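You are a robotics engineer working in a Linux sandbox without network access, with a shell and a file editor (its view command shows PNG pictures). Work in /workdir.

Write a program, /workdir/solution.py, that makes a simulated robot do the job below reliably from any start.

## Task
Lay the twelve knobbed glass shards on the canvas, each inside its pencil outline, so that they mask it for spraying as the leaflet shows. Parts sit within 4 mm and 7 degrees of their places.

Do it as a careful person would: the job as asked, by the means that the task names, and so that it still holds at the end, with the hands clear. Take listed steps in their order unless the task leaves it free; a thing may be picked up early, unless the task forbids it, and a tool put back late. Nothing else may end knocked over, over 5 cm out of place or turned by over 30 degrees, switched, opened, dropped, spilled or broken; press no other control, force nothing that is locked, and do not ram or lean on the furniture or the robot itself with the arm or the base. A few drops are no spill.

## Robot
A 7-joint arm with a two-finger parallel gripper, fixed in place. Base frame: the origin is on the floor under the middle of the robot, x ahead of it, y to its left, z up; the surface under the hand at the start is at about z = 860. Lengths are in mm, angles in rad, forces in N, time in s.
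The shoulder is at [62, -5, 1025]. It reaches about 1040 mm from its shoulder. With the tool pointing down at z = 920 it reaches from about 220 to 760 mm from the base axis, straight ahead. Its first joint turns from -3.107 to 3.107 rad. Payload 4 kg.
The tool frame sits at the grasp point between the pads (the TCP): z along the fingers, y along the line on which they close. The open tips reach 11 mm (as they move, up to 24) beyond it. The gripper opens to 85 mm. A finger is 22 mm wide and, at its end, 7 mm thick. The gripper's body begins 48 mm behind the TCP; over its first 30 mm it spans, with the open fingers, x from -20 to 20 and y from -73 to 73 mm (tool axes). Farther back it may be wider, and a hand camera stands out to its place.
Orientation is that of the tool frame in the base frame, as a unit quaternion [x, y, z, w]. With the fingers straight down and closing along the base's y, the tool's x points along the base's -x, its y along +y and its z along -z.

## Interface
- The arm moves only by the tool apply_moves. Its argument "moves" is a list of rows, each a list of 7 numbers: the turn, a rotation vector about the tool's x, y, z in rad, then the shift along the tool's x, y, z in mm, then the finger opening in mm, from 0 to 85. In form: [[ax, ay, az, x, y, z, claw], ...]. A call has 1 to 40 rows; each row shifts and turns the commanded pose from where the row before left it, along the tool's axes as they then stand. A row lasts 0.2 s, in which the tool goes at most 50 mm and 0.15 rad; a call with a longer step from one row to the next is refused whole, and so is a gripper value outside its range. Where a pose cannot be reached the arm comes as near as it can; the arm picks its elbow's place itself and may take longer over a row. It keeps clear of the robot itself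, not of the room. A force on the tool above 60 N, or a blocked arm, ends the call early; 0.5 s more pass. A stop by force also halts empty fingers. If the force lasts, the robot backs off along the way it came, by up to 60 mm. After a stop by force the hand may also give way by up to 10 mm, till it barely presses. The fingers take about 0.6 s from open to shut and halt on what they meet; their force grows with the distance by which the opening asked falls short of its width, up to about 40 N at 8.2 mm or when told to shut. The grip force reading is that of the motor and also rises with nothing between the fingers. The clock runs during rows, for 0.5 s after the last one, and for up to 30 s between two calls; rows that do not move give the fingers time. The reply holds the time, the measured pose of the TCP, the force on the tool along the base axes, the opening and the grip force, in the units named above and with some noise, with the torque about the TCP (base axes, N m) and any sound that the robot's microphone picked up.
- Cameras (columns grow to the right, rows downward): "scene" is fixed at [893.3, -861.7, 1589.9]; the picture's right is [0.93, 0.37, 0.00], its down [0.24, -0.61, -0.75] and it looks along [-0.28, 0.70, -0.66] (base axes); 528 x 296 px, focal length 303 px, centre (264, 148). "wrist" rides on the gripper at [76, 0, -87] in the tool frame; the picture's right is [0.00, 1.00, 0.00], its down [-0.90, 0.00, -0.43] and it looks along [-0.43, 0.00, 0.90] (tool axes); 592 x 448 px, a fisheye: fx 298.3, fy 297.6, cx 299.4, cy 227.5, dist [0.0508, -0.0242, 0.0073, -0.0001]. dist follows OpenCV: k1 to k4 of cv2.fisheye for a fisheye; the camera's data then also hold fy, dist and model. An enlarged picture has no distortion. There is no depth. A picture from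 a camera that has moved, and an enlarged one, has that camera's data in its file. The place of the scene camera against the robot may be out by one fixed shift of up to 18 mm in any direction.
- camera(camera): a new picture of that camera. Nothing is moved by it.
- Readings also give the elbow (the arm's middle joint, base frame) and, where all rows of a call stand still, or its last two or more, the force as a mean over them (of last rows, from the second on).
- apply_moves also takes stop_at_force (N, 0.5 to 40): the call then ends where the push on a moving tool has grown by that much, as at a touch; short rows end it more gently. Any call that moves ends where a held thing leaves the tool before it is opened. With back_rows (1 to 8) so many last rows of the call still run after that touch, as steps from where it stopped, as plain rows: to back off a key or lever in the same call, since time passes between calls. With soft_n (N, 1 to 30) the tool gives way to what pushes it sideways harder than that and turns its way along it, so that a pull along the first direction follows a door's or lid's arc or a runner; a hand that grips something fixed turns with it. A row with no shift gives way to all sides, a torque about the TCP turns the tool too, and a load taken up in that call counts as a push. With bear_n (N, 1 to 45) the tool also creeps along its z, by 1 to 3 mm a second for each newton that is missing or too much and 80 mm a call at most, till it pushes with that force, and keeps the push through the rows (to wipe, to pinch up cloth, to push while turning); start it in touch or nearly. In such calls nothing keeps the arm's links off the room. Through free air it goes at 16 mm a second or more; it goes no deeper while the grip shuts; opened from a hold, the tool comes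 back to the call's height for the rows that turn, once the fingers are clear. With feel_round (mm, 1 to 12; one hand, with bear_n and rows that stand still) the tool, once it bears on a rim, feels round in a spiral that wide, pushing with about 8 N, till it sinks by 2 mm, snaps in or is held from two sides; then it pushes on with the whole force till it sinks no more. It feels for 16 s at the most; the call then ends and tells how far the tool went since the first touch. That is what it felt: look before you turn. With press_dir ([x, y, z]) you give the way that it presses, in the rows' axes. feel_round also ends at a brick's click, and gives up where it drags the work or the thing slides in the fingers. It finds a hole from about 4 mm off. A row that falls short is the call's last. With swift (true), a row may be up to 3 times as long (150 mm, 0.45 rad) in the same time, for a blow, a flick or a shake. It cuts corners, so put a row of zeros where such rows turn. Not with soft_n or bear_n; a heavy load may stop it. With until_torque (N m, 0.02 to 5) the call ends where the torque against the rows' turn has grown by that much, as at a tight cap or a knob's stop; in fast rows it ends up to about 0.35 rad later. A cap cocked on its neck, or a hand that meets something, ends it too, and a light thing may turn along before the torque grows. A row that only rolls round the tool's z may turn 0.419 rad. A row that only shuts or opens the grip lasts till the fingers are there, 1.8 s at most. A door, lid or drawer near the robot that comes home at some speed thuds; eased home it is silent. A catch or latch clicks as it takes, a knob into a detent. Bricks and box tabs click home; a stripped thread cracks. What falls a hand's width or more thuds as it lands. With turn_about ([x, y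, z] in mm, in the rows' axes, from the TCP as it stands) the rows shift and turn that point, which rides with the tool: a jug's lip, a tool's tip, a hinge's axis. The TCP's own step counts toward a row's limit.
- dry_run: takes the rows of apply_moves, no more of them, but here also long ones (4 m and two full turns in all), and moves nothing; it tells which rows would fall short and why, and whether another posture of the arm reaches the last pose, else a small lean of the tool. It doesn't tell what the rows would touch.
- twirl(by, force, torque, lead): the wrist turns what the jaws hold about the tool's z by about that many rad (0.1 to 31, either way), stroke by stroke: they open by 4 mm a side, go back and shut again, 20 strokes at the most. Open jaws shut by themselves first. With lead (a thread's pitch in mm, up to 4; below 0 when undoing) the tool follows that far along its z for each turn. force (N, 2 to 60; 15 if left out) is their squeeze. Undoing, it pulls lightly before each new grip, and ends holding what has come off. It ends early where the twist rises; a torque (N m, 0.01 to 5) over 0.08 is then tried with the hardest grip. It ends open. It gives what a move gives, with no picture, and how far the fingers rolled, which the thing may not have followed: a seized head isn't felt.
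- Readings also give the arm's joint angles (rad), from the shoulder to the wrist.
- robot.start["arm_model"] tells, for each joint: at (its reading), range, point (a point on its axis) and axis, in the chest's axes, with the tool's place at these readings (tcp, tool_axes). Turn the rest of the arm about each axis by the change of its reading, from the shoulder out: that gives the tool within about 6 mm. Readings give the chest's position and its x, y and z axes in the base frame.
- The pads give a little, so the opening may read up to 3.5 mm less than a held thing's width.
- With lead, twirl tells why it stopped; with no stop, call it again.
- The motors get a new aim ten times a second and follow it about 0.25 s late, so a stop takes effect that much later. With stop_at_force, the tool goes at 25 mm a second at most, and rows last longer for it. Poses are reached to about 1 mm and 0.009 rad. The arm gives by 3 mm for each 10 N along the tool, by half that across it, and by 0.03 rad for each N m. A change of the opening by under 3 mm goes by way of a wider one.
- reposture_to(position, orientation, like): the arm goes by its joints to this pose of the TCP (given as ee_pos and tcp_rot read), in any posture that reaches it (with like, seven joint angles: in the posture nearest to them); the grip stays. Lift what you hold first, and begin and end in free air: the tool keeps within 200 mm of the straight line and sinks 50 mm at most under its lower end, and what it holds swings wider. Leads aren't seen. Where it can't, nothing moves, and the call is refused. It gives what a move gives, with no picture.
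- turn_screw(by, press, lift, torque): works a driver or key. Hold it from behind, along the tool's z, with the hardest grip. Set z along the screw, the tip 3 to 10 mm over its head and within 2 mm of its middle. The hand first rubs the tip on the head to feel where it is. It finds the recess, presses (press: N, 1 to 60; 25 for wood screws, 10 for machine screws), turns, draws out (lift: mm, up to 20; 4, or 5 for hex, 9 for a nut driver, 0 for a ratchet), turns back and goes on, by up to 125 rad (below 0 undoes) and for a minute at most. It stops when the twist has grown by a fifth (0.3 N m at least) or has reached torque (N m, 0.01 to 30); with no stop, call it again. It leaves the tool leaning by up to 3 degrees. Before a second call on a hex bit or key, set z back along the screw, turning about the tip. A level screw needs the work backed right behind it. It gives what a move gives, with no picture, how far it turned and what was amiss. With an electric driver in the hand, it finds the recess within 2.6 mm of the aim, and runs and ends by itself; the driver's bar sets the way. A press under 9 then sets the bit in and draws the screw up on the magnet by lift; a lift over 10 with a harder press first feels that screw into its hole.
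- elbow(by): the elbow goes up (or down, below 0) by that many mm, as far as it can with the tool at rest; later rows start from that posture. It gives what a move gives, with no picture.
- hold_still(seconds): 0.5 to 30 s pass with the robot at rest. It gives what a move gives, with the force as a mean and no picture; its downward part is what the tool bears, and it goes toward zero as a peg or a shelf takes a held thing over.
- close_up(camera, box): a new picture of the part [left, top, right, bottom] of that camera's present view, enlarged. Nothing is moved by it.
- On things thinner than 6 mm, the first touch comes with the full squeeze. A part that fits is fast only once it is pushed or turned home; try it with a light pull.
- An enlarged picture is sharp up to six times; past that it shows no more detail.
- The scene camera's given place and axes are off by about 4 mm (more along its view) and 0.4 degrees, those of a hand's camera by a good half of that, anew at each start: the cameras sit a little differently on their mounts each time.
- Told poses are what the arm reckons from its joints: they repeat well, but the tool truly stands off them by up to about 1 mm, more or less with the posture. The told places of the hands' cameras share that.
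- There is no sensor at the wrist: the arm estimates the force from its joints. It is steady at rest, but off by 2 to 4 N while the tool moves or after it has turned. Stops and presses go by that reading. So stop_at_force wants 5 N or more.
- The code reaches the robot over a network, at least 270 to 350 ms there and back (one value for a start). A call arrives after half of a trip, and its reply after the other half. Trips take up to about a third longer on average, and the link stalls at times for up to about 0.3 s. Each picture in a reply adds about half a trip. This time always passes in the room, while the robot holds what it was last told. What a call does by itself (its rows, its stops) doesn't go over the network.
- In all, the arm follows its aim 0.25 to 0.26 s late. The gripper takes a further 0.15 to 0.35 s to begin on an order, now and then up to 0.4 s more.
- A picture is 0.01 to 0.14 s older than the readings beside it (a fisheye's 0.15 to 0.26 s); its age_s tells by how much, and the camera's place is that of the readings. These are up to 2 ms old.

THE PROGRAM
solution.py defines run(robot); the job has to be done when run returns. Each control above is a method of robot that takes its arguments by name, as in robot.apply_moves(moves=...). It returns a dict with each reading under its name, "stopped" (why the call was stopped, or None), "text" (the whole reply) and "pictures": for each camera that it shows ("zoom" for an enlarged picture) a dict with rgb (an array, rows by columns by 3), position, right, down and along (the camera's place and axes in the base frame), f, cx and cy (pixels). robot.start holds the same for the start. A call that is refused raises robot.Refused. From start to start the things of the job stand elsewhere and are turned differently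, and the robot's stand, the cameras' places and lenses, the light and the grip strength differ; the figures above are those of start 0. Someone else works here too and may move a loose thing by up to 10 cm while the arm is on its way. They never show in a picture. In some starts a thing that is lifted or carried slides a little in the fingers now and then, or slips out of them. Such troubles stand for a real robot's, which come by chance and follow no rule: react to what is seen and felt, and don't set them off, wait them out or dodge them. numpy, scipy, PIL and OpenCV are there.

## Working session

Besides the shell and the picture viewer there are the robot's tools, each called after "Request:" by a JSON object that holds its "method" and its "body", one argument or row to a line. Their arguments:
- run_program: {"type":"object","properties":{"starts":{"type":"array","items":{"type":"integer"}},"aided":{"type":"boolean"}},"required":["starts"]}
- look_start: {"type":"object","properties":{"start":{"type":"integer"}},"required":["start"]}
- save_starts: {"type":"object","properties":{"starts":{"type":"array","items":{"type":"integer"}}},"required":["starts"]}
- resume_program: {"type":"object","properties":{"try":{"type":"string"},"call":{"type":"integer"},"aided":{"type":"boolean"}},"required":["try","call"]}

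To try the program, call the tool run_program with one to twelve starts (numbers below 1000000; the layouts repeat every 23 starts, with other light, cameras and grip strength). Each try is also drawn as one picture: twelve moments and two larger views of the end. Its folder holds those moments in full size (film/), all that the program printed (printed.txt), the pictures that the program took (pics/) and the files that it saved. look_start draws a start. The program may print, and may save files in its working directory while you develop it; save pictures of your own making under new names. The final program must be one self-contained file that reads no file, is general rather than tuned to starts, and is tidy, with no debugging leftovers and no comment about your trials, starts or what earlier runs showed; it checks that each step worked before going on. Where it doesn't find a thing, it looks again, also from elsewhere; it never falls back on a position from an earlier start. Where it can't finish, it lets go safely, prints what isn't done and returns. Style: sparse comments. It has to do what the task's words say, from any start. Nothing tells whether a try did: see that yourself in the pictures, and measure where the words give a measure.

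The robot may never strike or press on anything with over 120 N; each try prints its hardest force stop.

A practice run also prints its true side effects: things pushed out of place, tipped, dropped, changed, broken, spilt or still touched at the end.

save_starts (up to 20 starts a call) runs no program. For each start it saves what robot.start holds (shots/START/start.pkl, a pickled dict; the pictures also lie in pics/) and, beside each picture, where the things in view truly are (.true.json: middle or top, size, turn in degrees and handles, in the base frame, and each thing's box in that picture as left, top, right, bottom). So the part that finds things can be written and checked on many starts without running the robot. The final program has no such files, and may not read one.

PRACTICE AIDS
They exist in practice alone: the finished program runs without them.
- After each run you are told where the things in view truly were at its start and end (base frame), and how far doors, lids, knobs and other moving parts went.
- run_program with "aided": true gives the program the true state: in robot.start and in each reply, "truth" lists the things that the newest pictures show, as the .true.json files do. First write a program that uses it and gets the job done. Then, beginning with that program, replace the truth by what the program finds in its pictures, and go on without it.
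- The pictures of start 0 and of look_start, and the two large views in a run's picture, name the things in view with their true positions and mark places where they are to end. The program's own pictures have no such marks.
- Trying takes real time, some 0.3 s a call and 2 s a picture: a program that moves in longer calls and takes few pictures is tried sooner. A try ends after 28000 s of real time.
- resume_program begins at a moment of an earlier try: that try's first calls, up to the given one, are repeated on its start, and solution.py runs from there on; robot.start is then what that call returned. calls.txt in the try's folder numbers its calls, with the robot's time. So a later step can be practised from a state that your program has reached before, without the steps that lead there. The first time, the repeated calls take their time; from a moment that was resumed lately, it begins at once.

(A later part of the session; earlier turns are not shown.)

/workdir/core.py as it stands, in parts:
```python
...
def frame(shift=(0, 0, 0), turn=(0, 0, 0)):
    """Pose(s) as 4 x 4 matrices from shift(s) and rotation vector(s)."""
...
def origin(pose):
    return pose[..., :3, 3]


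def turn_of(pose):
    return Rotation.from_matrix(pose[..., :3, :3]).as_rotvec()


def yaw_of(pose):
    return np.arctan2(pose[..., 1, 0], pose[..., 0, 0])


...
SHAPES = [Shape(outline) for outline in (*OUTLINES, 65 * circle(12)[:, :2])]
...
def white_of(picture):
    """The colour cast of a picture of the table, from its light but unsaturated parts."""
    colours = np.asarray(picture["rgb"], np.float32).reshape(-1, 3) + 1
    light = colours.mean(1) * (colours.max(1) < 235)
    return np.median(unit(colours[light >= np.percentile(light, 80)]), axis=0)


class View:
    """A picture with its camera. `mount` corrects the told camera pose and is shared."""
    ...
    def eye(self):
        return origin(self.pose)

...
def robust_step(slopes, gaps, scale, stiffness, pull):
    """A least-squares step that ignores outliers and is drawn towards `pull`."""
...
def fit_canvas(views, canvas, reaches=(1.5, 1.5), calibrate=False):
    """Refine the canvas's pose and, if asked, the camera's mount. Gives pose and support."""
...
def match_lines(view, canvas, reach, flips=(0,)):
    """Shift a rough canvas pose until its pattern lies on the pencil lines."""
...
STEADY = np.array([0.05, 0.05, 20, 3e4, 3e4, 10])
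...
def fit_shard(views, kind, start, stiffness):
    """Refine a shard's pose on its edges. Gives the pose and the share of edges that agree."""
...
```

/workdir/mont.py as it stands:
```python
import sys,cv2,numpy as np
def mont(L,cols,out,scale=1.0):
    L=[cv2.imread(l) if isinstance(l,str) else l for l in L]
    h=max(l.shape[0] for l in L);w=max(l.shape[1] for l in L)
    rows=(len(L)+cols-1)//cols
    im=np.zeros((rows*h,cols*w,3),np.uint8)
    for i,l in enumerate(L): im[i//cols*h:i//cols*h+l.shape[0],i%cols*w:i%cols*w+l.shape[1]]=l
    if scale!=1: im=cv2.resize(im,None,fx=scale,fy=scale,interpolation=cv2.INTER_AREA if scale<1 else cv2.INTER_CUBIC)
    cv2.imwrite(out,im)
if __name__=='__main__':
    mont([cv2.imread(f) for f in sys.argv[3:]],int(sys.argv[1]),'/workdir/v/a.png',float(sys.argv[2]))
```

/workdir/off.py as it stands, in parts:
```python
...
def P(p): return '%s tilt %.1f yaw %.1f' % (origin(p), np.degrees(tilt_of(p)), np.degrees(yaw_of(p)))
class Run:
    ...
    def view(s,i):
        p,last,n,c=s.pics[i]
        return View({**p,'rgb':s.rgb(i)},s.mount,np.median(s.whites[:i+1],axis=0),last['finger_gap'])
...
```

Request:
{"method": "run_program", "body": {
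  "starts": [46000,69001,92002,115003,138004,161005,184006,207007,230008,253009,276010,299011]
}}

```text
start 46000: the program ran to its end; ended at 620 s after 326 calls; force stops 0; side effects: none; picture: runs/019_start46000/film.png
truly, at the start (base frame, mm): knobbed shard middle [524.0, -389.0, 878.0], turned 34.0 degrees; knobbed shard middle [576.0, -523.0, 878.0], turned 58.0 degrees; knobbed shard middle [739.0, -327.0, 874.0], turned 72.0 degrees; knobbed shard middle [476.0, -515.0, 878.0], turned 127.0 degrees; knobbed shard middle [637.0, -323.0, 878.0], turned 84.0 degrees; knobbed shard middle [480.0, -338.0, 878.0], turned 38.0 degrees; knobbed shard middle [654.0, 241.0, 878.0], turned 14.0 degrees; knobbed shard middle [393.0, 205.0, 875.0], turned 155.0 degrees; knobbed shard middle [694.0, 127.0, 877.0], turned -180.0 degrees; knobbed shard middle [518.0, 286.0, 878.0], turned 22.0 degrees; knobbed shard middle [727.0, -40.0, 872.0], turned -55.0 degrees; knobbed shard middle [437.0, 310.0, 879.0], turned 3.0 degrees; shard mask leaflet middle [330.0, -130.0, 993.0], turned 90.0 degrees; penciled canvas middle [565.0, -130.0, 877.0], turned 90.0 degrees
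truly, at the end (base frame, mm): knobbed shard middle [610.0, -188.0, 904.0], turned 90.0 degrees; knobbed shard middle [602.0, -47.0, 904.0], turned 90.0 degrees; knobbed shard middle [591.0, -216.0, 904.0], turned 90.0 degrees; knobbed shard middle [628.0, -77.0, 904.0], turned 90.0 degrees; knobbed shard middle [579.0, -99.0, 904.0], turned 90.0 degrees; knobbed shard middle [572.0, -171.0, 904.0], turned 89.0 degrees; knobbed shard middle [516.0, -55.0, 904.0], turned 90.0 degrees; knobbed shard middle [511.0, -204.0, 904.0], turned 90.0 degrees; knobbed shard middle [518.0, -122.0, 904.0], turned 89.0 degrees; knobbed shard middle [535.0, -102.0, 904.0], turned 90.0 degrees; knobbed shard middle [535.0, -172.0, 904.0], turned 90.0 degrees; knobbed shard middle [591.0, -110.0, 904.0], turned 89.0 degrees; penciled canvas middle [565.0, -130.0, 877.0], turned 90.0 degrees; shard mask leaflet middle [330.0, -130.0, 993.0], turned 90.0 degrees; shard board middle [560.0, 175.0, 863.0], turned 90.0 degrees; shard board middle [560.0, -435.0, 863.0], turned 90.0 degrees
truly, parts that move: spray nozzle slides from 0 (shut) to 3 (open) mm: -0 at the start, -0 to -0 on the way, -0 at the end
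All twelve shards lie inside their outlines.

start 69001: the program ran to its end; ended at 605 s after 313 calls; force stops 0; side effects: none; picture: runs/019_start69001/film.png
truly, at the start (base frame, mm): knobbed shard middle [524.0, -389.0, 878.0], turned 34.0 degrees; knobbed shard middle [576.0, -523.0, 878.0], turned 58.0 degrees; knobbed shard middle [653.0, -352.0, 878.0], turned 45.0 degrees; knobbed shard middle [476.0, -515.0, 878.0], turned 127.0 degrees; knobbed shard middle [656.0, -469.0, 878.0], turned 135.0 degrees; knobbed shard middle [363.0, -431.0, 872.0], turned -174.0 degrees; knobbed shard middle [678.0, 210.0, 878.0], turned -169.0 degrees; knobbed shard middle [487.0, 162.0, 878.0], turned 167.0 degrees; knobbed shard middle [663.0, 100.0, 878.0], turned -168.0 degrees; knobbed shard middle [531.0, 317.0, 878.0], turned 129.0 degrees; knobbed shard middle [468.0, 68.0, 878.0], turned 165.0 degrees; knobbed shard middle [419.0, 256.0, 876.0], turned -179.0 degrees; shard mask leaflet middle [330.0, -130.0, 993.0], turned 90.0 degrees; penciled canvas middle [565.0, -130.0, 877.0], turned 90.0 degrees; shard board middle [560.0, 175.0, 863.0], turned 90.0 degrees
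truly, at the end (base frame, mm): knobbed shard middle [610.0, -189.0, 904.0], turned 90.0 degrees; knobbed shard middle [603.0, -48.0, 904.0], turned 90.0 degrees; knobbed shard middle [589.0, -217.0, 904.0], turned 90.0 degrees; knobbed shard middle [630.0, -78.0, 904.0], turned 89.0 degrees; knobbed shard middle [579.0, -99.0, 904.0], turned 90.0 degrees; knobbed shard middle [572.0, -171.0, 904.0], turned 90.0 degrees; knobbed shard middle [516.0, -54.0, 904.0], turned 90.0 degrees; knobbed shard middle [510.0, -206.0, 904.0], turned 90.0 degrees; knobbed shard middle [519.0, -123.0, 904.0], turned 90.0 degrees; knobbed shard middle [537.0, -103.0, 904.0], turned 90.0 degrees; knobbed shard middle [535.0, -172.0, 904.0], turned 89.0 degrees; knobbed shard middle [591.0, -111.0, 904.0], turned 90.0 degrees; penciled canvas middle [565.0, -130.0, 877.0], turned 90.0 degrees; shard mask leaflet middle [330.0, -130.0, 993.0], turned 90.0 degrees; shard board middle [560.0, 175.0, 863.0], turned 90.0 degrees; shard board middle [560.0, -435.0, 863.0], turned 90.0 degrees
truly, parts that move: spray nozzle slides from 0 (shut) to 3 (open) mm: -0 at the start, -0 to -0 on the way, -0 at the end
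All twelve shards lie inside their outlines.

start 92002: the program ran to its end; ended at 579 s after 303 calls; force stops 0; side effects: none; picture: runs/019_start92002/film.png
truly, at the start (base frame, mm): knobbed shard middle [524.0, -390.0, 878.0], turned 34.0 degrees; knobbed shard middle [576.0, -523.0, 878.0], turned 58.0 degrees; knobbed shard middle [741.0, -225.0, 872.0], turned -20.0 degrees; knobbed shard middle [476.0, -515.0, 878.0], turned 126.0 degrees; knobbed shard middle [714.0, -498.0, 873.0], turned 124.0 degrees; knobbed shard middle [479.0, -338.0, 878.0], turned 38.0 degrees; knobbed shard middle [652.0, 213.0, 878.0], turned -72.0 degrees; knobbed shard middle [714.0, 96.0, 875.0], turned 55.0 degrees; knobbed shard middle [584.0, 92.0, 878.0], turned 68.0 degrees; knobbed shard middle [525.0, 255.0, 878.0], turned 48.0 degrees; knobbed shard middle [478.0, 149.0, 878.0], turned 131.0 degrees; knobbed shard middle [464.0, 249.0, 878.0], turned 111.0 degrees; shard mask leaflet middle [330.0, -130.0, 993.0], turned 90.0 degrees; penciled canvas middle [565.0, -130.0, 877.0], turned 90.0 degrees
truly, at the end (base frame, mm): knobbed shard middle [609.0, -191.0, 904.0], turned 90.0 degrees; knobbed shard middle [603.0, -48.0, 904.0], turned 90.0 degrees; knobbed shard middle [590.0, -218.0, 904.0], turned 90.0 degrees; knobbed shard middle [628.0, -78.0, 904.0], turned 91.0 degrees; knobbed shard middle [578.0, -99.0, 904.0], turned 90.0 degrees; knobbed shard middle [572.0, -171.0, 904.0], turned 90.0 degrees; knobbed shard middle [516.0, -54.0, 904.0], turned 90.0 degrees; knobbed shard middle [509.0, -205.0, 904.0], turned 90.0 degrees; knobbed shard middle [518.0, -122.0, 904.0], turned 90.0 degrees; knobbed shard middle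 [536.0, -102.0, 904.0], turned 91.0 degrees; knobbed shard middle [535.0, -171.0, 904.0], turned 90.0 degrees; knobbed shard middle [591.0, -112.0, 904.0], turned 90.0 degrees; penciled canvas middle [565.0, -130.0, 877.0], turned 90.0 degrees; shard mask leaflet middle [330.0, -130.0, 993.0], turned 90.0 degrees; shard board middle [560.0, 175.0, 863.0], turned 90.0 degrees; shard board middle [560.0, -435.0, 863.0], turned 90.0 degrees
truly, parts that move: spray nozzle slides from 0 (shut) to 3 (open) mm: -0 at the start, -0 to -0 on the way, -0 at the end
All twelve shards lie inside their outlines.

start 115003: the program ran to its end; ended at 583 s after 310 calls; force stops 0; side effects: none; picture: runs/019_start115003/film.png
truly, at the start (base frame, mm): knobbed shard middle [524.0, -389.0, 878.0], turned 34.0 degrees; knobbed shard middle [576.0, -523.0, 878.0], turned 58.0 degrees; knobbed shard middle [653.0, -352.0, 878.0], turned 45.0 degrees; knobbed shard middle [476.0, -515.0, 878.0], turned 127.0 degrees; knobbed shard middle [656.0, -469.0, 878.0], turned 135.0 degrees; knobbed shard middle [480.0, -338.0, 878.0], turned 38.0 degrees; knobbed shard middle [684.0, 262.0, 878.0], turned 11.0 degrees; knobbed shard middle [487.0, 162.0, 878.0], turned 167.0 degrees; knobbed shard middle [584.0, 92.0, 878.0], turned 68.0 degrees; knobbed shard middle [579.0, 253.0, 878.0], turned 173.0 degrees; knobbed shard middle [726.0, -206.0, 872.0], turned -170.0 degrees; knobbed shard middle [681.0, 80.0, 878.0], turned -76.0 degrees; shard mask leaflet middle [330.0, -130.0, 993.0], turned 90.0 degrees; penciled canvas middle [565.0, -130.0, 877.0], turned 90.0 degrees
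truly, at the end (base frame, mm): knobbed shard middle [609.0, -190.0, 904.0], turned 90.0 degrees; knobbed shard middle [603.0, -48.0, 904.0], turned 89.0 degrees; knobbed shard middle [588.0, -217.0, 904.0], turned 90.0 degrees; knobbed shard middle [629.0, -78.0, 904.0], turned 91.0 degrees; knobbed shard middle [580.0, -100.0, 904.0], turned 90.0 degrees; knobbed shard middle [571.0, -171.0, 904.0], turned 90.0 degrees; knobbed shard middle [516.0, -54.0, 904.0], turned 90.0 degrees; knobbed shard middle [509.0, -204.0, 904.0], turned 88.0 degrees; knobbed shard middle [518.0, -121.0, 904.0], turned 91.0 degrees; knobbed shard middle [535.0, -101.0, 904.0], turned 89.0 degrees; knobbed shard middle [534.0, -171.0, 904.0], turned 88.0 degrees; knobbed shard middle [591.0, -112.0, 904.0], turned 90.0 degrees; penciled canvas middle [565.0, -130.0, 877.0], turned 90.0 degrees; shard mask leaflet middle [330.0, -130.0, 993.0], turned 90.0 degrees; shard board middle [560.0, 175.0, 863.0], turned 90.0 degrees; shard board middle [560.0, -435.0, 863.0], turned 90.0 degrees
truly, parts that move: spray nozzle slides from 0 (shut) to 3 (open) mm: -0 at the start, -0 to -0 on the way, -0 at the end
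All twelve shards lie inside their outlines.

start 138004: the program ran to its end; ended at 620 s after 325 calls; force stops 0; side effects: none; picture: runs/019_start138004/film.png
truly, at the start (base frame, mm): knobbed shard middle [524.0, -389.0, 878.0], turned 34.0 degrees; knobbed shard middle [576.0, -523.0, 878.0], turned 58.0 degrees; knobbed shard middle [653.0, -352.0, 878.0], turned 45.0 degrees; knobbed shard middle [476.0, -515.0, 878.0], turned 127.0 degrees; knobbed shard middle [731.0, -478.0, 872.0], turned 61.0 degrees; knobbed shard middle [364.0, -419.0, 872.0], turned -107.0 degrees; knobbed shard middle [661.0, 248.0, 878.0], turned 170.0 degrees; knobbed shard middle [364.0, 166.0, 872.0], turned 46.0 degrees; knobbed shard middle [707.0, 90.0, 877.0], turned -62.0 degrees; knobbed shard middle [551.0, 274.0, 878.0], turned 105.0 degrees; knobbed shard middle [468.0, 68.0, 878.0], turned 165.0 degrees; knobbed shard middle [427.0, 303.0, 877.0], turned 6.0 degrees; shard mask leaflet middle [330.0, -130.0, 993.0], turned 90.0 degrees; shard board middle [560.0, 175.0, 863.0], turned 90.0 degrees; penciled canvas middle [565.0, -130.0, 877.0], turned 90.0 degrees
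truly, at the end (base frame, mm): knobbed shard middle [609.0, -190.0, 904.0], turned 90.0 degrees; knobbed shard middle [603.0, -47.0, 904.0], turned 90.0 degrees; knobbed shard middle [589.0, -217.0, 904.0], turned 90.0 degrees; knobbed shard middle [630.0, -78.0, 904.0], turned 90.0 degrees; knobbed shard middle [579.0, -99.0, 904.0], turned 90.0 degrees; knobbed shard middle [571.0, -171.0, 904.0], turned 90.0 degrees; knobbed shard middle [516.0, -54.0, 904.0], turned 91.0 degrees; knobbed shard middle [510.0, -205.0, 904.0], turned 90.0 degrees; knobbed shard middle [518.0, -122.0, 904.0], turned 91.0 degrees; knobbed shard middle [536.0, -102.0, 904.0], turned 90.0 degrees; knobbed shard middle [535.0, -172.0, 904.0], turned 89.0 degrees; knobbed shard middle [591.0, -110.0, 904.0], turned 90.0 degrees; penciled canvas middle [565.0, -130.0, 877.0], turned 90.0 degrees; shard mask leaflet middle [330.0, -130.0, 993.0], turned 90.0 degrees; shard board middle [560.0, 175.0, 863.0], turned 90.0 degrees; shard board middle [560.0, -435.0, 863.0], turned 90.0 degrees
truly, parts that move: spray nozzle slides from 0 (shut) to 3 (open) mm: -0 at the start, -0 to -0 on the way, -0 at the end
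Trying again: the shard is not where it was.
All twelve shards lie inside their outlines.

start 161005: the program ran to its end; ended at 583 s after 318 calls; force stops 0; side effects: none; picture: runs/019_start161005/film.png
truly, at the start (base frame, mm): knobbed shard middle [524.0, -390.0, 878.0], turned 34.0 degrees; knobbed shard middle [576.0, -523.0, 878.0], turned 58.0 degrees; knobbed shard middle [653.0, -352.0, 878.0], turned 45.0 degrees; knobbed shard middle [476.0, -515.0, 878.0], turned 126.0 degrees; knobbed shard middle [743.0, -497.0, 872.0], turned 101.0 degrees; knobbed shard middle [479.0, -338.0, 878.0], turned 38.0 degrees; knobbed shard middle [687.0, 217.0, 878.0], turned -108.0 degrees; knobbed shard middle [487.0, 162.0, 878.0], turned 167.0 degrees; knobbed shard middle [584.0, 92.0, 878.0], turned 68.0 degrees; knobbed shard middle [554.0, 264.0, 878.0], turned 11.0 degrees; knobbed shard middle [468.0, 68.0, 878.0], turned 165.0 degrees; knobbed shard middle [464.0, 249.0, 878.0], turned 111.0 degrees; shard mask leaflet middle [330.0, -130.0, 993.0], turned 90.0 degrees; penciled canvas middle [565.0, -130.0, 877.0], turned 90.0 degrees; shard board middle [560.0, 175.0, 863.0], turned 90.0 degrees
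truly, at the end (base frame, mm): knobbed shard middle [609.0, -191.0, 904.0], turned 90.0 degrees; knobbed shard middle [604.0, -48.0, 904.0], turned 90.0 degrees; knobbed shard middle [589.0, -218.0, 904.0], turned 90.0 degrees; knobbed shard middle [630.0, -78.0, 904.0], turned 91.0 degrees; knobbed shard middle [579.0, -98.0, 904.0], turned 90.0 degrees; knobbed shard middle [572.0, -170.0, 904.0], turned 91.0 degrees; knobbed shard middle [516.0, -54.0, 904.0], turned 90.0 degrees; knobbed shard middle [509.0, -205.0, 904.0], turned 90.0 degrees; knobbed shard middle [519.0, -123.0, 904.0], turned 90.0 degrees; knobbed shard middle [536.0, -100.0, 904.0], turned 91.0 degrees; knobbed shard middle [535.0, -172.0, 904.0], turned 89.0 degrees; knobbed shard middle [591.0, -111.0, 904.0], turned 90.0 degrees; penciled canvas middle [565.0, -130.0, 877.0], turned 90.0 degrees; shard mask leaflet middle [330.0, -130.0, 993.0], turned 90.0 degrees; shard board middle [560.0, 175.0, 863.0], turned 90.0 degrees; shard board middle [560.0, -435.0, 863.0], turned 90.0 degrees
truly, parts that move: spray nozzle slides from 0 (shut) to 3 (open) mm: -0 at the start, -0 to -0 on the way, -0 at the end
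Trying again: the shard is not where it was.
All twelve shards lie inside their outlines.

start 184006: the program ran to its end; ended at 573 s after 299 calls; force stops 0; side effects: none; picture: runs/019_start184006/film.png
truly, at the start (base frame, mm): knobbed shard middle [524.0, -389.0, 878.0], turned 34.0 degrees; knobbed shard middle [576.0, -523.0, 878.0], turned 58.0 degrees; knobbed shard middle [653.0, -352.0, 878.0], turned 45.0 degrees; knobbed shard middle [476.0, -515.0, 878.0], turned 127.0 degrees; knobbed shard middle [719.0, -458.0, 873.0], turned 157.0 degrees; knobbed shard middle [480.0, -338.0, 878.0], turned 38.0 degrees; knobbed shard middle [661.0, 242.0, 878.0], turned -78.0 degrees; knobbed shard middle [487.0, 162.0, 878.0], turned 167.0 degrees; knobbed shard middle [584.0, 92.0, 878.0], turned 68.0 degrees; knobbed shard middle [532.0, 304.0, 878.0], turned 68.0 degrees; knobbed shard middle [468.0, 68.0, 878.0], turned 165.0 degrees; knobbed shard middle [424.0, 242.0, 876.0], turned -176.0 degrees; shard mask leaflet middle [330.0, -130.0, 993.0], turned 90.0 degrees; penciled canvas middle [565.0, -130.0, 877.0], turned 90.0 degrees; shard board middle [560.0, 175.0, 863.0], turned 90.0 degrees
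truly, at the end (base frame, mm): knobbed shard middle [609.0, -190.0, 904.0], turned 90.0 degrees; knobbed shard middle [604.0, -47.0, 904.0], turned 90.0 degrees; knobbed shard middle [590.0, -217.0, 904.0], turned 90.0 degrees; knobbed shard middle [630.0, -78.0, 904.0], turned 90.0 degrees; knobbed shard middle [579.0, -98.0, 904.0], turned 90.0 degrees; knobbed shard middle [572.0, -170.0, 904.0], turned 90.0 degrees; knobbed shard middle [516.0, -55.0, 904.0], turned 90.0 degrees; knobbed shard middle [510.0, -205.0, 904.0], turned 90.0 degrees; knobbed shard middle [519.0, -122.0, 904.0], turned 90.0 degrees; knobbed shard middle [537.0, -101.0, 904.0], turned 90.0 degrees; knobbed shard middle [534.0, -172.0, 904.0], turned 90.0 degrees; knobbed shard middle [591.0, -112.0, 904.0], turned 90.0 degrees; penciled canvas middle [565.0, -130.0, 877.0], turned 90.0 degrees; shard mask leaflet middle [330.0, -130.0, 993.0], turned 90.0 degrees; shard board middle [560.0, 175.0, 863.0], turned 90.0 degrees; shard board middle [560.0, -435.0, 863.0], turned 90.0 degrees
truly, parts that move: spray nozzle slides from 0 (shut) to 3 (open) mm: -0 at the start, -0 to -0 on the way, -0 at the end
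All twelve shards lie inside their outlines.

start 207007: the program ran to its end; ended at 612 s after 311 calls; force stops 0; side effects: none; picture: runs/019_start207007/film.png
truly, at the start (base frame, mm): knobbed shard middle [524.0, -389.0, 878.0], turned 34.0 degrees; knobbed shard middle [576.0, -523.0, 878.0], turned 58.0 degrees; knobbed shard middle [653.0, -352.0, 878.0], turned 45.0 degrees; knobbed shard middle [476.0, -515.0, 878.0], turned 127.0 degrees; knobbed shard middle [700.0, -496.0, 876.0], turned 54.0 degrees; knobbed shard middle [480.0, -338.0, 878.0], turned 38.0 degrees; knobbed shard middle [643.0, 255.0, 878.0], turned 149.0 degrees; knobbed shard middle [449.0, 164.0, 878.0], turned -43.0 degrees; knobbed shard middle [608.0, 85.0, 878.0], turned 118.0 degrees; knobbed shard middle [499.0, 275.0, 878.0], turned 33.0 degrees; knobbed shard middle [740.0, 123.0, 872.0], turned -62.0 degrees; knobbed shard middle [470.0, 63.0, 878.0], turned -76.0 degrees; shard mask leaflet middle [330.0, -130.0, 993.0], turned 90.0 degrees; penciled canvas middle [565.0, -130.0, 877.0], turned 90.0 degrees; shard board middle [560.0, 175.0, 863.0], turned 90.0 degrees
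truly, at the end (base frame, mm): knobbed shard middle [609.0, -190.0, 904.0], turned 90.0 degrees; knobbed shard middle [602.0, -48.0, 904.0], turned 90.0 degrees; knobbed shard middle [589.0, -217.0, 904.0], turned 90.0 degrees; knobbed shard middle [629.0, -78.0, 904.0], turned 91.0 degrees; knobbed shard middle [579.0, -99.0, 904.0], turned 90.0 degrees; knobbed shard middle [571.0, -171.0, 904.0], turned 90.0 degrees; knobbed shard middle [515.0, -53.0, 904.0], turned 91.0 degrees; knobbed shard middle [510.0, -205.0, 904.0], turned 90.0 degrees; knobbed shard middle [518.0, -123.0, 904.0], turned 90.0 degrees; knobbed shard middle [536.0, -101.0, 904.0], turned 90.0 degrees; knobbed shard middle [535.0, -171.0, 904.0], turned 90.0 degrees; knobbed shard middle [592.0, -112.0, 904.0], turned 89.0 degrees; penciled canvas middle [565.0, -130.0, 877.0], turned 90.0 degrees; shard mask leaflet middle [330.0, -130.0, 993.0], turned 90.0 degrees; shard board middle [560.0, 175.0, 863.0], turned 90.0 degrees; shard board middle [560.0, -435.0, 863.0], turned 90.0 degrees
truly, parts that move: spray nozzle slides from 0 (shut) to 3 (open) mm: -0 at the start, -0 to -0 on the way, -0 at the end
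All twelve shards lie inside their outlines.

start 230008: the program ran to its end; ended at 625 s after 305 calls; force stops 0; side effects: none; picture: runs/019_start230008/film.png
truly, at the start (base frame, mm): knobbed shard middle [524.0, -289.0, 878.0], turned 34.0 degrees; knobbed shard middle [576.0, -423.0, 878.0], turned 58.0 degrees; knobbed shard middle [653.0, -252.0, 878.0], turned 45.0 degrees; knobbed shard middle [476.0, -415.0, 878.0], turned 127.0 degrees; knobbed shard middle [656.0, -369.0, 878.0], turned 135.0 degrees; knobbed shard middle [325.0, -312.0, 872.0], turned -107.0 degrees; knobbed shard middle [649.0, 346.0, 878.0], turned -83.0 degrees; knobbed shard middle [361.0, 323.0, 872.0], turned 117.0 degrees; knobbed shard middle [695.0, 214.0, 877.0], turned -6.0 degrees; knobbed shard middle [473.0, 203.0, 878.0], turned 75.0 degrees; knobbed shard middle [380.0, 225.0, 872.0], turned -6.0 degrees; knobbed shard middle [541.0, 408.0, 878.0], turned 114.0 degrees; shard mask leaflet middle [330.0, -30.0, 993.0], turned 90.0 degrees; penciled canvas middle [565.0, -30.0, 877.0], turned 90.0 degrees; shard board middle [560.0, -335.0, 863.0], turned 90.0 degrees
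truly, at the end (base frame, mm): knobbed shard middle [609.0, -91.0, 904.0], turned 90.0 degrees; knobbed shard middle [603.0, 52.0, 904.0], turned 90.0 degrees; knobbed shard middle [590.0, -117.0, 904.0], turned 90.0 degrees; knobbed shard middle [629.0, 21.0, 904.0], turned 90.0 degrees; knobbed shard middle [578.0, 0.0, 904.0], turned 91.0 degrees; knobbed shard middle [571.0, -70.0, 904.0], turned 89.0 degrees; knobbed shard middle [517.0, 46.0, 904.0], turned 90.0 degrees; knobbed shard middle [510.0, -105.0, 904.0], turned 90.0 degrees; knobbed shard middle [519.0, -23.0, 904.0], turned 90.0 degrees; knobbed shard middle [536.0, -2.0, 904.0], turned 90.0 degrees; knobbed shard middle [534.0, -71.0, 904.0], turned 89.0 degrees; knobbed shard middle [591.0, -12.0, 904.0], turned 89.0 degrees; penciled canvas middle [565.0, -30.0, 877.0], turned 90.0 degrees; shard mask leaflet middle [330.0, -30.0, 993.0], turned 90.0 degrees; shard board middle [560.0, 275.0, 863.0], turned 90.0 degrees; shard board middle [560.0, -335.0, 863.0], turned 90.0 degrees
truly, parts that move: spray nozzle slides from 0 (shut) to 3 (open) mm: -0 at the start, -0 to -0 on the way, -0 at the end
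All twelve shards lie inside their outlines.

start 253009: the program ran to its end; ended at 557 s after 296 calls; force stops 0; side effects: none; picture: runs/019_start253009/film.png
truly, at the start (base frame, mm): knobbed shard middle [540.0, -384.0, 878.0], turned 31.0 degrees; knobbed shard middle [584.0, -521.0, 878.0], turned 55.0 degrees; knobbed shard middle [670.0, -354.0, 878.0], turned 42.0 degrees; knobbed shard middle [485.0, -507.0, 878.0], turned 124.0 degrees; knobbed shard middle [667.0, -471.0, 878.0], turned 132.0 degrees; knobbed shard middle [497.0, -331.0, 878.0], turned 35.0 degrees; knobbed shard middle [679.0, 229.0, 878.0], turned 145.0 degrees; knobbed shard middle [730.0, 107.0, 872.0], turned -84.0 degrees; knobbed shard middle [584.0, 92.0, 878.0], turned 68.0 degrees; knobbed shard middle [581.0, 222.0, 878.0], turned 83.0 degrees; knobbed shard middle [484.0, 139.0, 878.0], turned -176.0 degrees; knobbed shard middle [464.0, 249.0, 878.0], turned 111.0 degrees; shard mask leaflet middle [330.0, -130.0, 993.0], turned 90.0 degrees
truly, at the end (base frame, mm): knobbed shard middle [609.0, -191.0, 904.0], turned 90.0 degrees; knobbed shard middle [604.0, -47.0, 904.0], turned 90.0 degrees; knobbed shard middle [590.0, -218.0, 904.0], turned 90.0 degrees; knobbed shard middle [630.0, -78.0, 904.0], turned 90.0 degrees; knobbed shard middle [579.0, -99.0, 904.0], turned 90.0 degrees; knobbed shard middle [572.0, -170.0, 904.0], turned 89.0 degrees; knobbed shard middle [516.0, -53.0, 904.0], turned 90.0 degrees; knobbed shard middle [510.0, -205.0, 904.0], turned 90.0 degrees; knobbed shard middle [519.0, -122.0, 904.0], turned 90.0 degrees; knobbed shard middle [536.0, -101.0, 904.0], turned 90.0 degrees; knobbed shard middle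 [535.0, -171.0, 904.0], turned 89.0 degrees; knobbed shard middle [592.0, -111.0, 904.0], turned 90.0 degrees; penciled canvas middle [565.0, -130.0, 877.0], turned 90.0 degrees; shard mask leaflet middle [330.0, -130.0, 993.0], turned 90.0 degrees; shard board middle [560.0, 175.0, 863.0], turned 90.0 degrees; shard board middle [573.0, -432.0, 863.0], turned 87.0 degrees
truly, parts that move: spray nozzle slides from 0 (shut) to 3 (open) mm: -0 at the start, -0 to -0 on the way, -0 at the end
All twelve shards lie inside their outlines.

start 276010: the program ran to its end; ended at 593 s after 296 calls; force stops 0; side effects: none; picture: runs/019_start276010/film.png
truly, at the start (base frame, mm): knobbed shard middle [524.0, -289.0, 878.0], turned 34.0 degrees; knobbed shard middle [576.0, -423.0, 878.0], turned 58.0 degrees; knobbed shard middle [682.0, -244.0, 878.0], turned 55.0 degrees; knobbed shard middle [476.0, -415.0, 878.0], turned 127.0 degrees; knobbed shard middle [687.0, -392.0, 878.0], turned 7.0 degrees; knobbed shard middle [364.0, -343.0, 872.0], turned -167.0 degrees; knobbed shard middle [605.0, 307.0, 878.0], turned -97.0 degrees; knobbed shard middle [487.0, 262.0, 878.0], turned 167.0 degrees; knobbed shard middle [584.0, 192.0, 878.0], turned 68.0 degrees; knobbed shard middle [701.0, 189.0, 875.0], turned -114.0 degrees; knobbed shard middle [480.0, 170.0, 878.0], turned -46.0 degrees; knobbed shard middle [495.0, 377.0, 878.0], turned -118.0 degrees; shard mask leaflet middle [330.0, -30.0, 993.0], turned 90.0 degrees; penciled canvas middle [565.0, -30.0, 877.0], turned 90.0 degrees
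truly, at the end (base frame, mm): knobbed shard middle [609.0, -90.0, 904.0], turned 90.0 degrees; knobbed shard middle [603.0, 53.0, 904.0], turned 90.0 degrees; knobbed shard middle [589.0, -117.0, 904.0], turned 90.0 degrees; knobbed shard middle [629.0, 22.0, 904.0], turned 90.0 degrees; knobbed shard middle [579.0, 1.0, 904.0], turned 90.0 degrees; knobbed shard middle [571.0, -70.0, 904.0], turned 89.0 degrees; knobbed shard middle [516.0, 46.0, 904.0], turned 90.0 degrees; knobbed shard middle [511.0, -105.0, 904.0], turned 90.0 degrees; knobbed shard middle [518.0, -22.0, 904.0], turned 90.0 degrees; knobbed shard middle [535.0, -1.0, 904.0], turned 90.0 degrees; knobbed shard middle [534.0, -70.0, 904.0], turned 90.0 degrees; knobbed shard middle [591.0, -12.0, 904.0], turned 90.0 degrees; penciled canvas middle [565.0, -30.0, 877.0], turned 90.0 degrees; shard mask leaflet middle [330.0, -30.0, 993.0], turned 90.0 degrees; shard board middle [560.0, 275.0, 863.0], turned 90.0 degrees; shard board middle [560.0, -335.0, 863.0], turned 90.0 degrees
truly, parts that move: spray nozzle slides from 0 (shut) to 3 (open) mm: -0 at the start, -0 to -0 on the way, -0 at the end
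All twelve shards lie inside their outlines.

start 299011: the program ran to its end; ended at 616 s after 316 calls; force stops 0; side effects: none; picture: runs/019_start299011/film.png
truly, at the start (base frame, mm): knobbed shard middle [524.0, -339.0, 878.0], turned 34.0 degrees; knobbed shard middle [576.0, -473.0, 878.0], turned 58.0 degrees; knobbed shard middle [653.0, -302.0, 878.0], turned 45.0 degrees; knobbed shard middle [476.0, -465.0, 878.0], turned 127.0 degrees; knobbed shard middle [656.0, -419.0, 878.0], turned 135.0 degrees; knobbed shard middle [479.0, -288.0, 878.0], turned 38.0 degrees; knobbed shard middle [519.0, 134.0, 878.0], turned -27.0 degrees; knobbed shard middle [341.0, 234.0, 872.0], turned 96.0 degrees; knobbed shard middle [748.0, -2.0, 872.0], turned 119.0 degrees; knobbed shard middle [484.0, 304.0, 878.0], turned -89.0 degrees; knobbed shard middle [706.0, 157.0, 875.0], turned -27.0 degrees; knobbed shard middle [653.0, 330.0, 878.0], turned 90.0 degrees; shard mask leaflet middle [330.0, -80.0, 993.0], turned 90.0 degrees; penciled canvas middle [565.0, -80.0, 877.0], turned 90.0 degrees
truly, at the end (base frame, mm): knobbed shard middle [609.0, -141.0, 904.0], turned 91.0 degrees; knobbed shard middle [605.0, 2.0, 904.0], turned 90.0 degrees; knobbed shard middle [589.0, -168.0, 904.0], turned 90.0 degrees; knobbed shard middle [629.0, -29.0, 904.0], turned 90.0 degrees; knobbed shard middle [578.0, -49.0, 904.0], turned 90.0 degrees; knobbed shard middle [571.0, -120.0, 904.0], turned 91.0 degrees; knobbed shard middle [517.0, -3.0, 904.0], turned 91.0 degrees; knobbed shard middle [511.0, -154.0, 904.0], turned 90.0 degrees; knobbed shard middle [517.0, -72.0, 904.0], turned 90.0 degrees; knobbed shard middle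 [536.0, -52.0, 904.0], turned 88.0 degrees; knobbed shard middle [535.0, -121.0, 904.0], turned 91.0 degrees; knobbed shard middle [591.0, -61.0, 904.0], turned 90.0 degrees; penciled canvas middle [565.0, -80.0, 877.0], turned 90.0 degrees; shard mask leaflet middle [330.0, -80.0, 993.0], turned 90.0 degrees; shard board middle [560.0, 225.0, 863.0], turned 90.0 degrees; shard board middle [560.0, -385.0, 863.0], turned 90.0 degrees
truly, parts that move: spray nozzle slides from 0 (shut) to 3 (open) mm: -0 at the start, -0 to -0 on the way, -0 at the end
All twelve shards lie inside their outlines.
```

```bash
cd /workdir && ls runs/019_start46000; ls runs/019_start46000/pics | tail -4; cat > t20.py <<'E'
from off import *
import json
d=sys.argv[1]; y0=float(sys.argv[2])
files=sorted(glob.glob(d+'/pics/*.png'))[2:]
def pic(f):
    j=json.load(open(f[:-3]+'json')); j['rgb']=cv2.imread(f)[...,::-1]; return j
white=np.median([white_of(pic(f)) for f in files[:5]],axis=0); mount=np.eye(4)
views=[View(pic(f),mount,white,85) for f in files[5:11]]
rough=frame((565,y0,892)); seen=[origin(match_lines(v,rough,12)) for v in views]
slopes = np.vstack([np.hstack([np.eye(3), -view.told[:3, :3]]) for view in views])
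step = robust_step(slopes, (seen - origin(rough)).ravel(), 2.0,np.array([0, 0, 0, 0.02, 0.02, 0.02]), np.zeros(6)); mount[:]=frame(step[3:])
canvas,s=fit_canvas(views, frame(step[:3]) @ rough, [1.5] * 8, calibrate=True); print(P(canvas),np.degrees(yaw_of(canvas)),s,origin(mount),turn_of(mount)*1000)
for f,gap in zip(files[-3:],(30,85,85)):
    v=View(pic(f),mount,white,gap); c,s=fit_canvas([v],canvas); print(f,origin(c)-origin(canvas),round(np.degrees(yaw_of(c)),2),round(s,2))
    for k in (11,8,6,10):
        p,s=fit_shard([v],k,canvas@SHAPES[k].home,STEADY)
        if s>.3: print('  ',k,round(s,2),'abs',origin(p)-origin(canvas@SHAPES[k].home),'rel',origin(p)-origin(c@SHAPES[k].home),round(np.degrees(yaw_of(p)),1))
mont(files[-3:],3,'v/a.png',.85)
E
python3 t20.py runs/019_start46000 -130
```

```text
calls.txt
film
film.png
pics
printed.txt
solution.py
366_zoom.json
366_zoom.png
368_zoom.json
368_zoom.png
[ 564.4 -131.   891.9] tilt 0.2 yaw 0.1 0.09460260331330177 0.8713329081632653 [-0.2 -0.9  1. ] [-1.8 -0.6  2.4]
runs/019_start46000/pics/364_zoom.png [0.3 0.  0. ] 0.12 0.98
   11 0.84 abs [2.1 1.8 0. ] rel [1.8 1.8 0. ] 0.1
   8 0.59 abs [-1.   0.5 -0. ] rel [-1.3  0.5 -0. ] 0.1
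   6 0.68 abs [1.2 1.  0. ] rel [0.8 1.  0. ] -0.2
   10 0.79 abs [-0.7  1.2  0. ] rel [-1.   1.1  0. ] 0.1
runs/019_start46000/pics/366_zoom.png [0.1 0.4 0. ] 0.12 0.82
   11 0.57 abs [ 2.   1.8 -0. ] rel [ 1.8  1.4 -0. ] -0.0
   8 0.66 abs [-1.4  0.5 -0. ] rel [-1.5  0.1 -0. ] 0.1
   6 0.67 abs [1.1 0.8 0. ] rel [0.9 0.4 0. ] -0.0
   10 0.66 abs [-1.   1.8  0. ] rel [-1.1  1.4  0. ] 0.5
runs/019_start46000/pics/368_zoom.png [ 0.4 -0.1  0. ] 0.09 0.99
   11 0.85 abs [2.2 1.5 0. ] rel [1.8 1.6 0. ] 0.0
   8 0.65 abs [-1.1  0.5 -0. ] rel [-1.5  0.5 -0. ] 0.1
   6 0.68 abs [1.2 0.6 0. ] rel [0.9 0.7 0. ] -0.1
   10 0.75 abs [-0.5  1.1  0. ] rel [-0.9  1.1  0. ] 0.1
```

View /workdir/v/a.png

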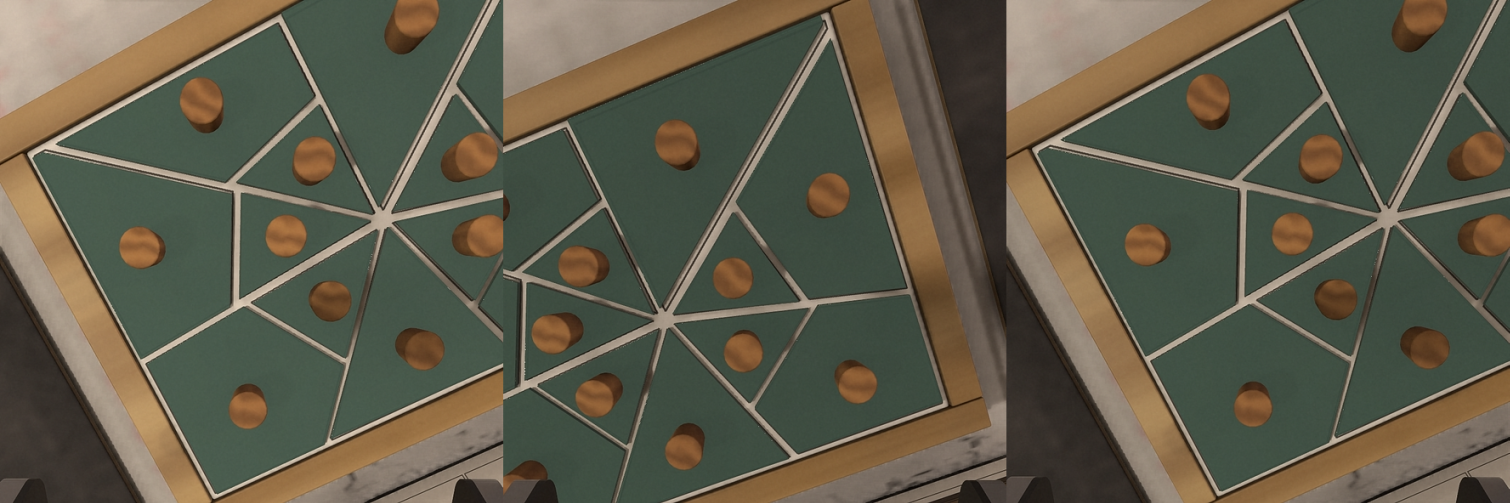

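```bash
cd /workdir && md5sum solution.py && wc -l solution.py && python3 -m pyflakes solution.py 2>&1 | head; grep -n "open(\|np.load\|imread\|imwrite\|pickle\|truth" solution.py | head; grep -n "#" solution.py | head -60
```

```text
4da929b1d74e970760365ec3b53383a2  solution.py
1387 solution.py
python3.13: No module named pyflakes
11:# The leaflet's pattern in mm from the canvas's middle, two shards to a step, in its order.
158:# A disc stands for an unknown shard, of which only the knob can be made out.
190:        # Wood turns pale and yellow where the red channel saturates.
```

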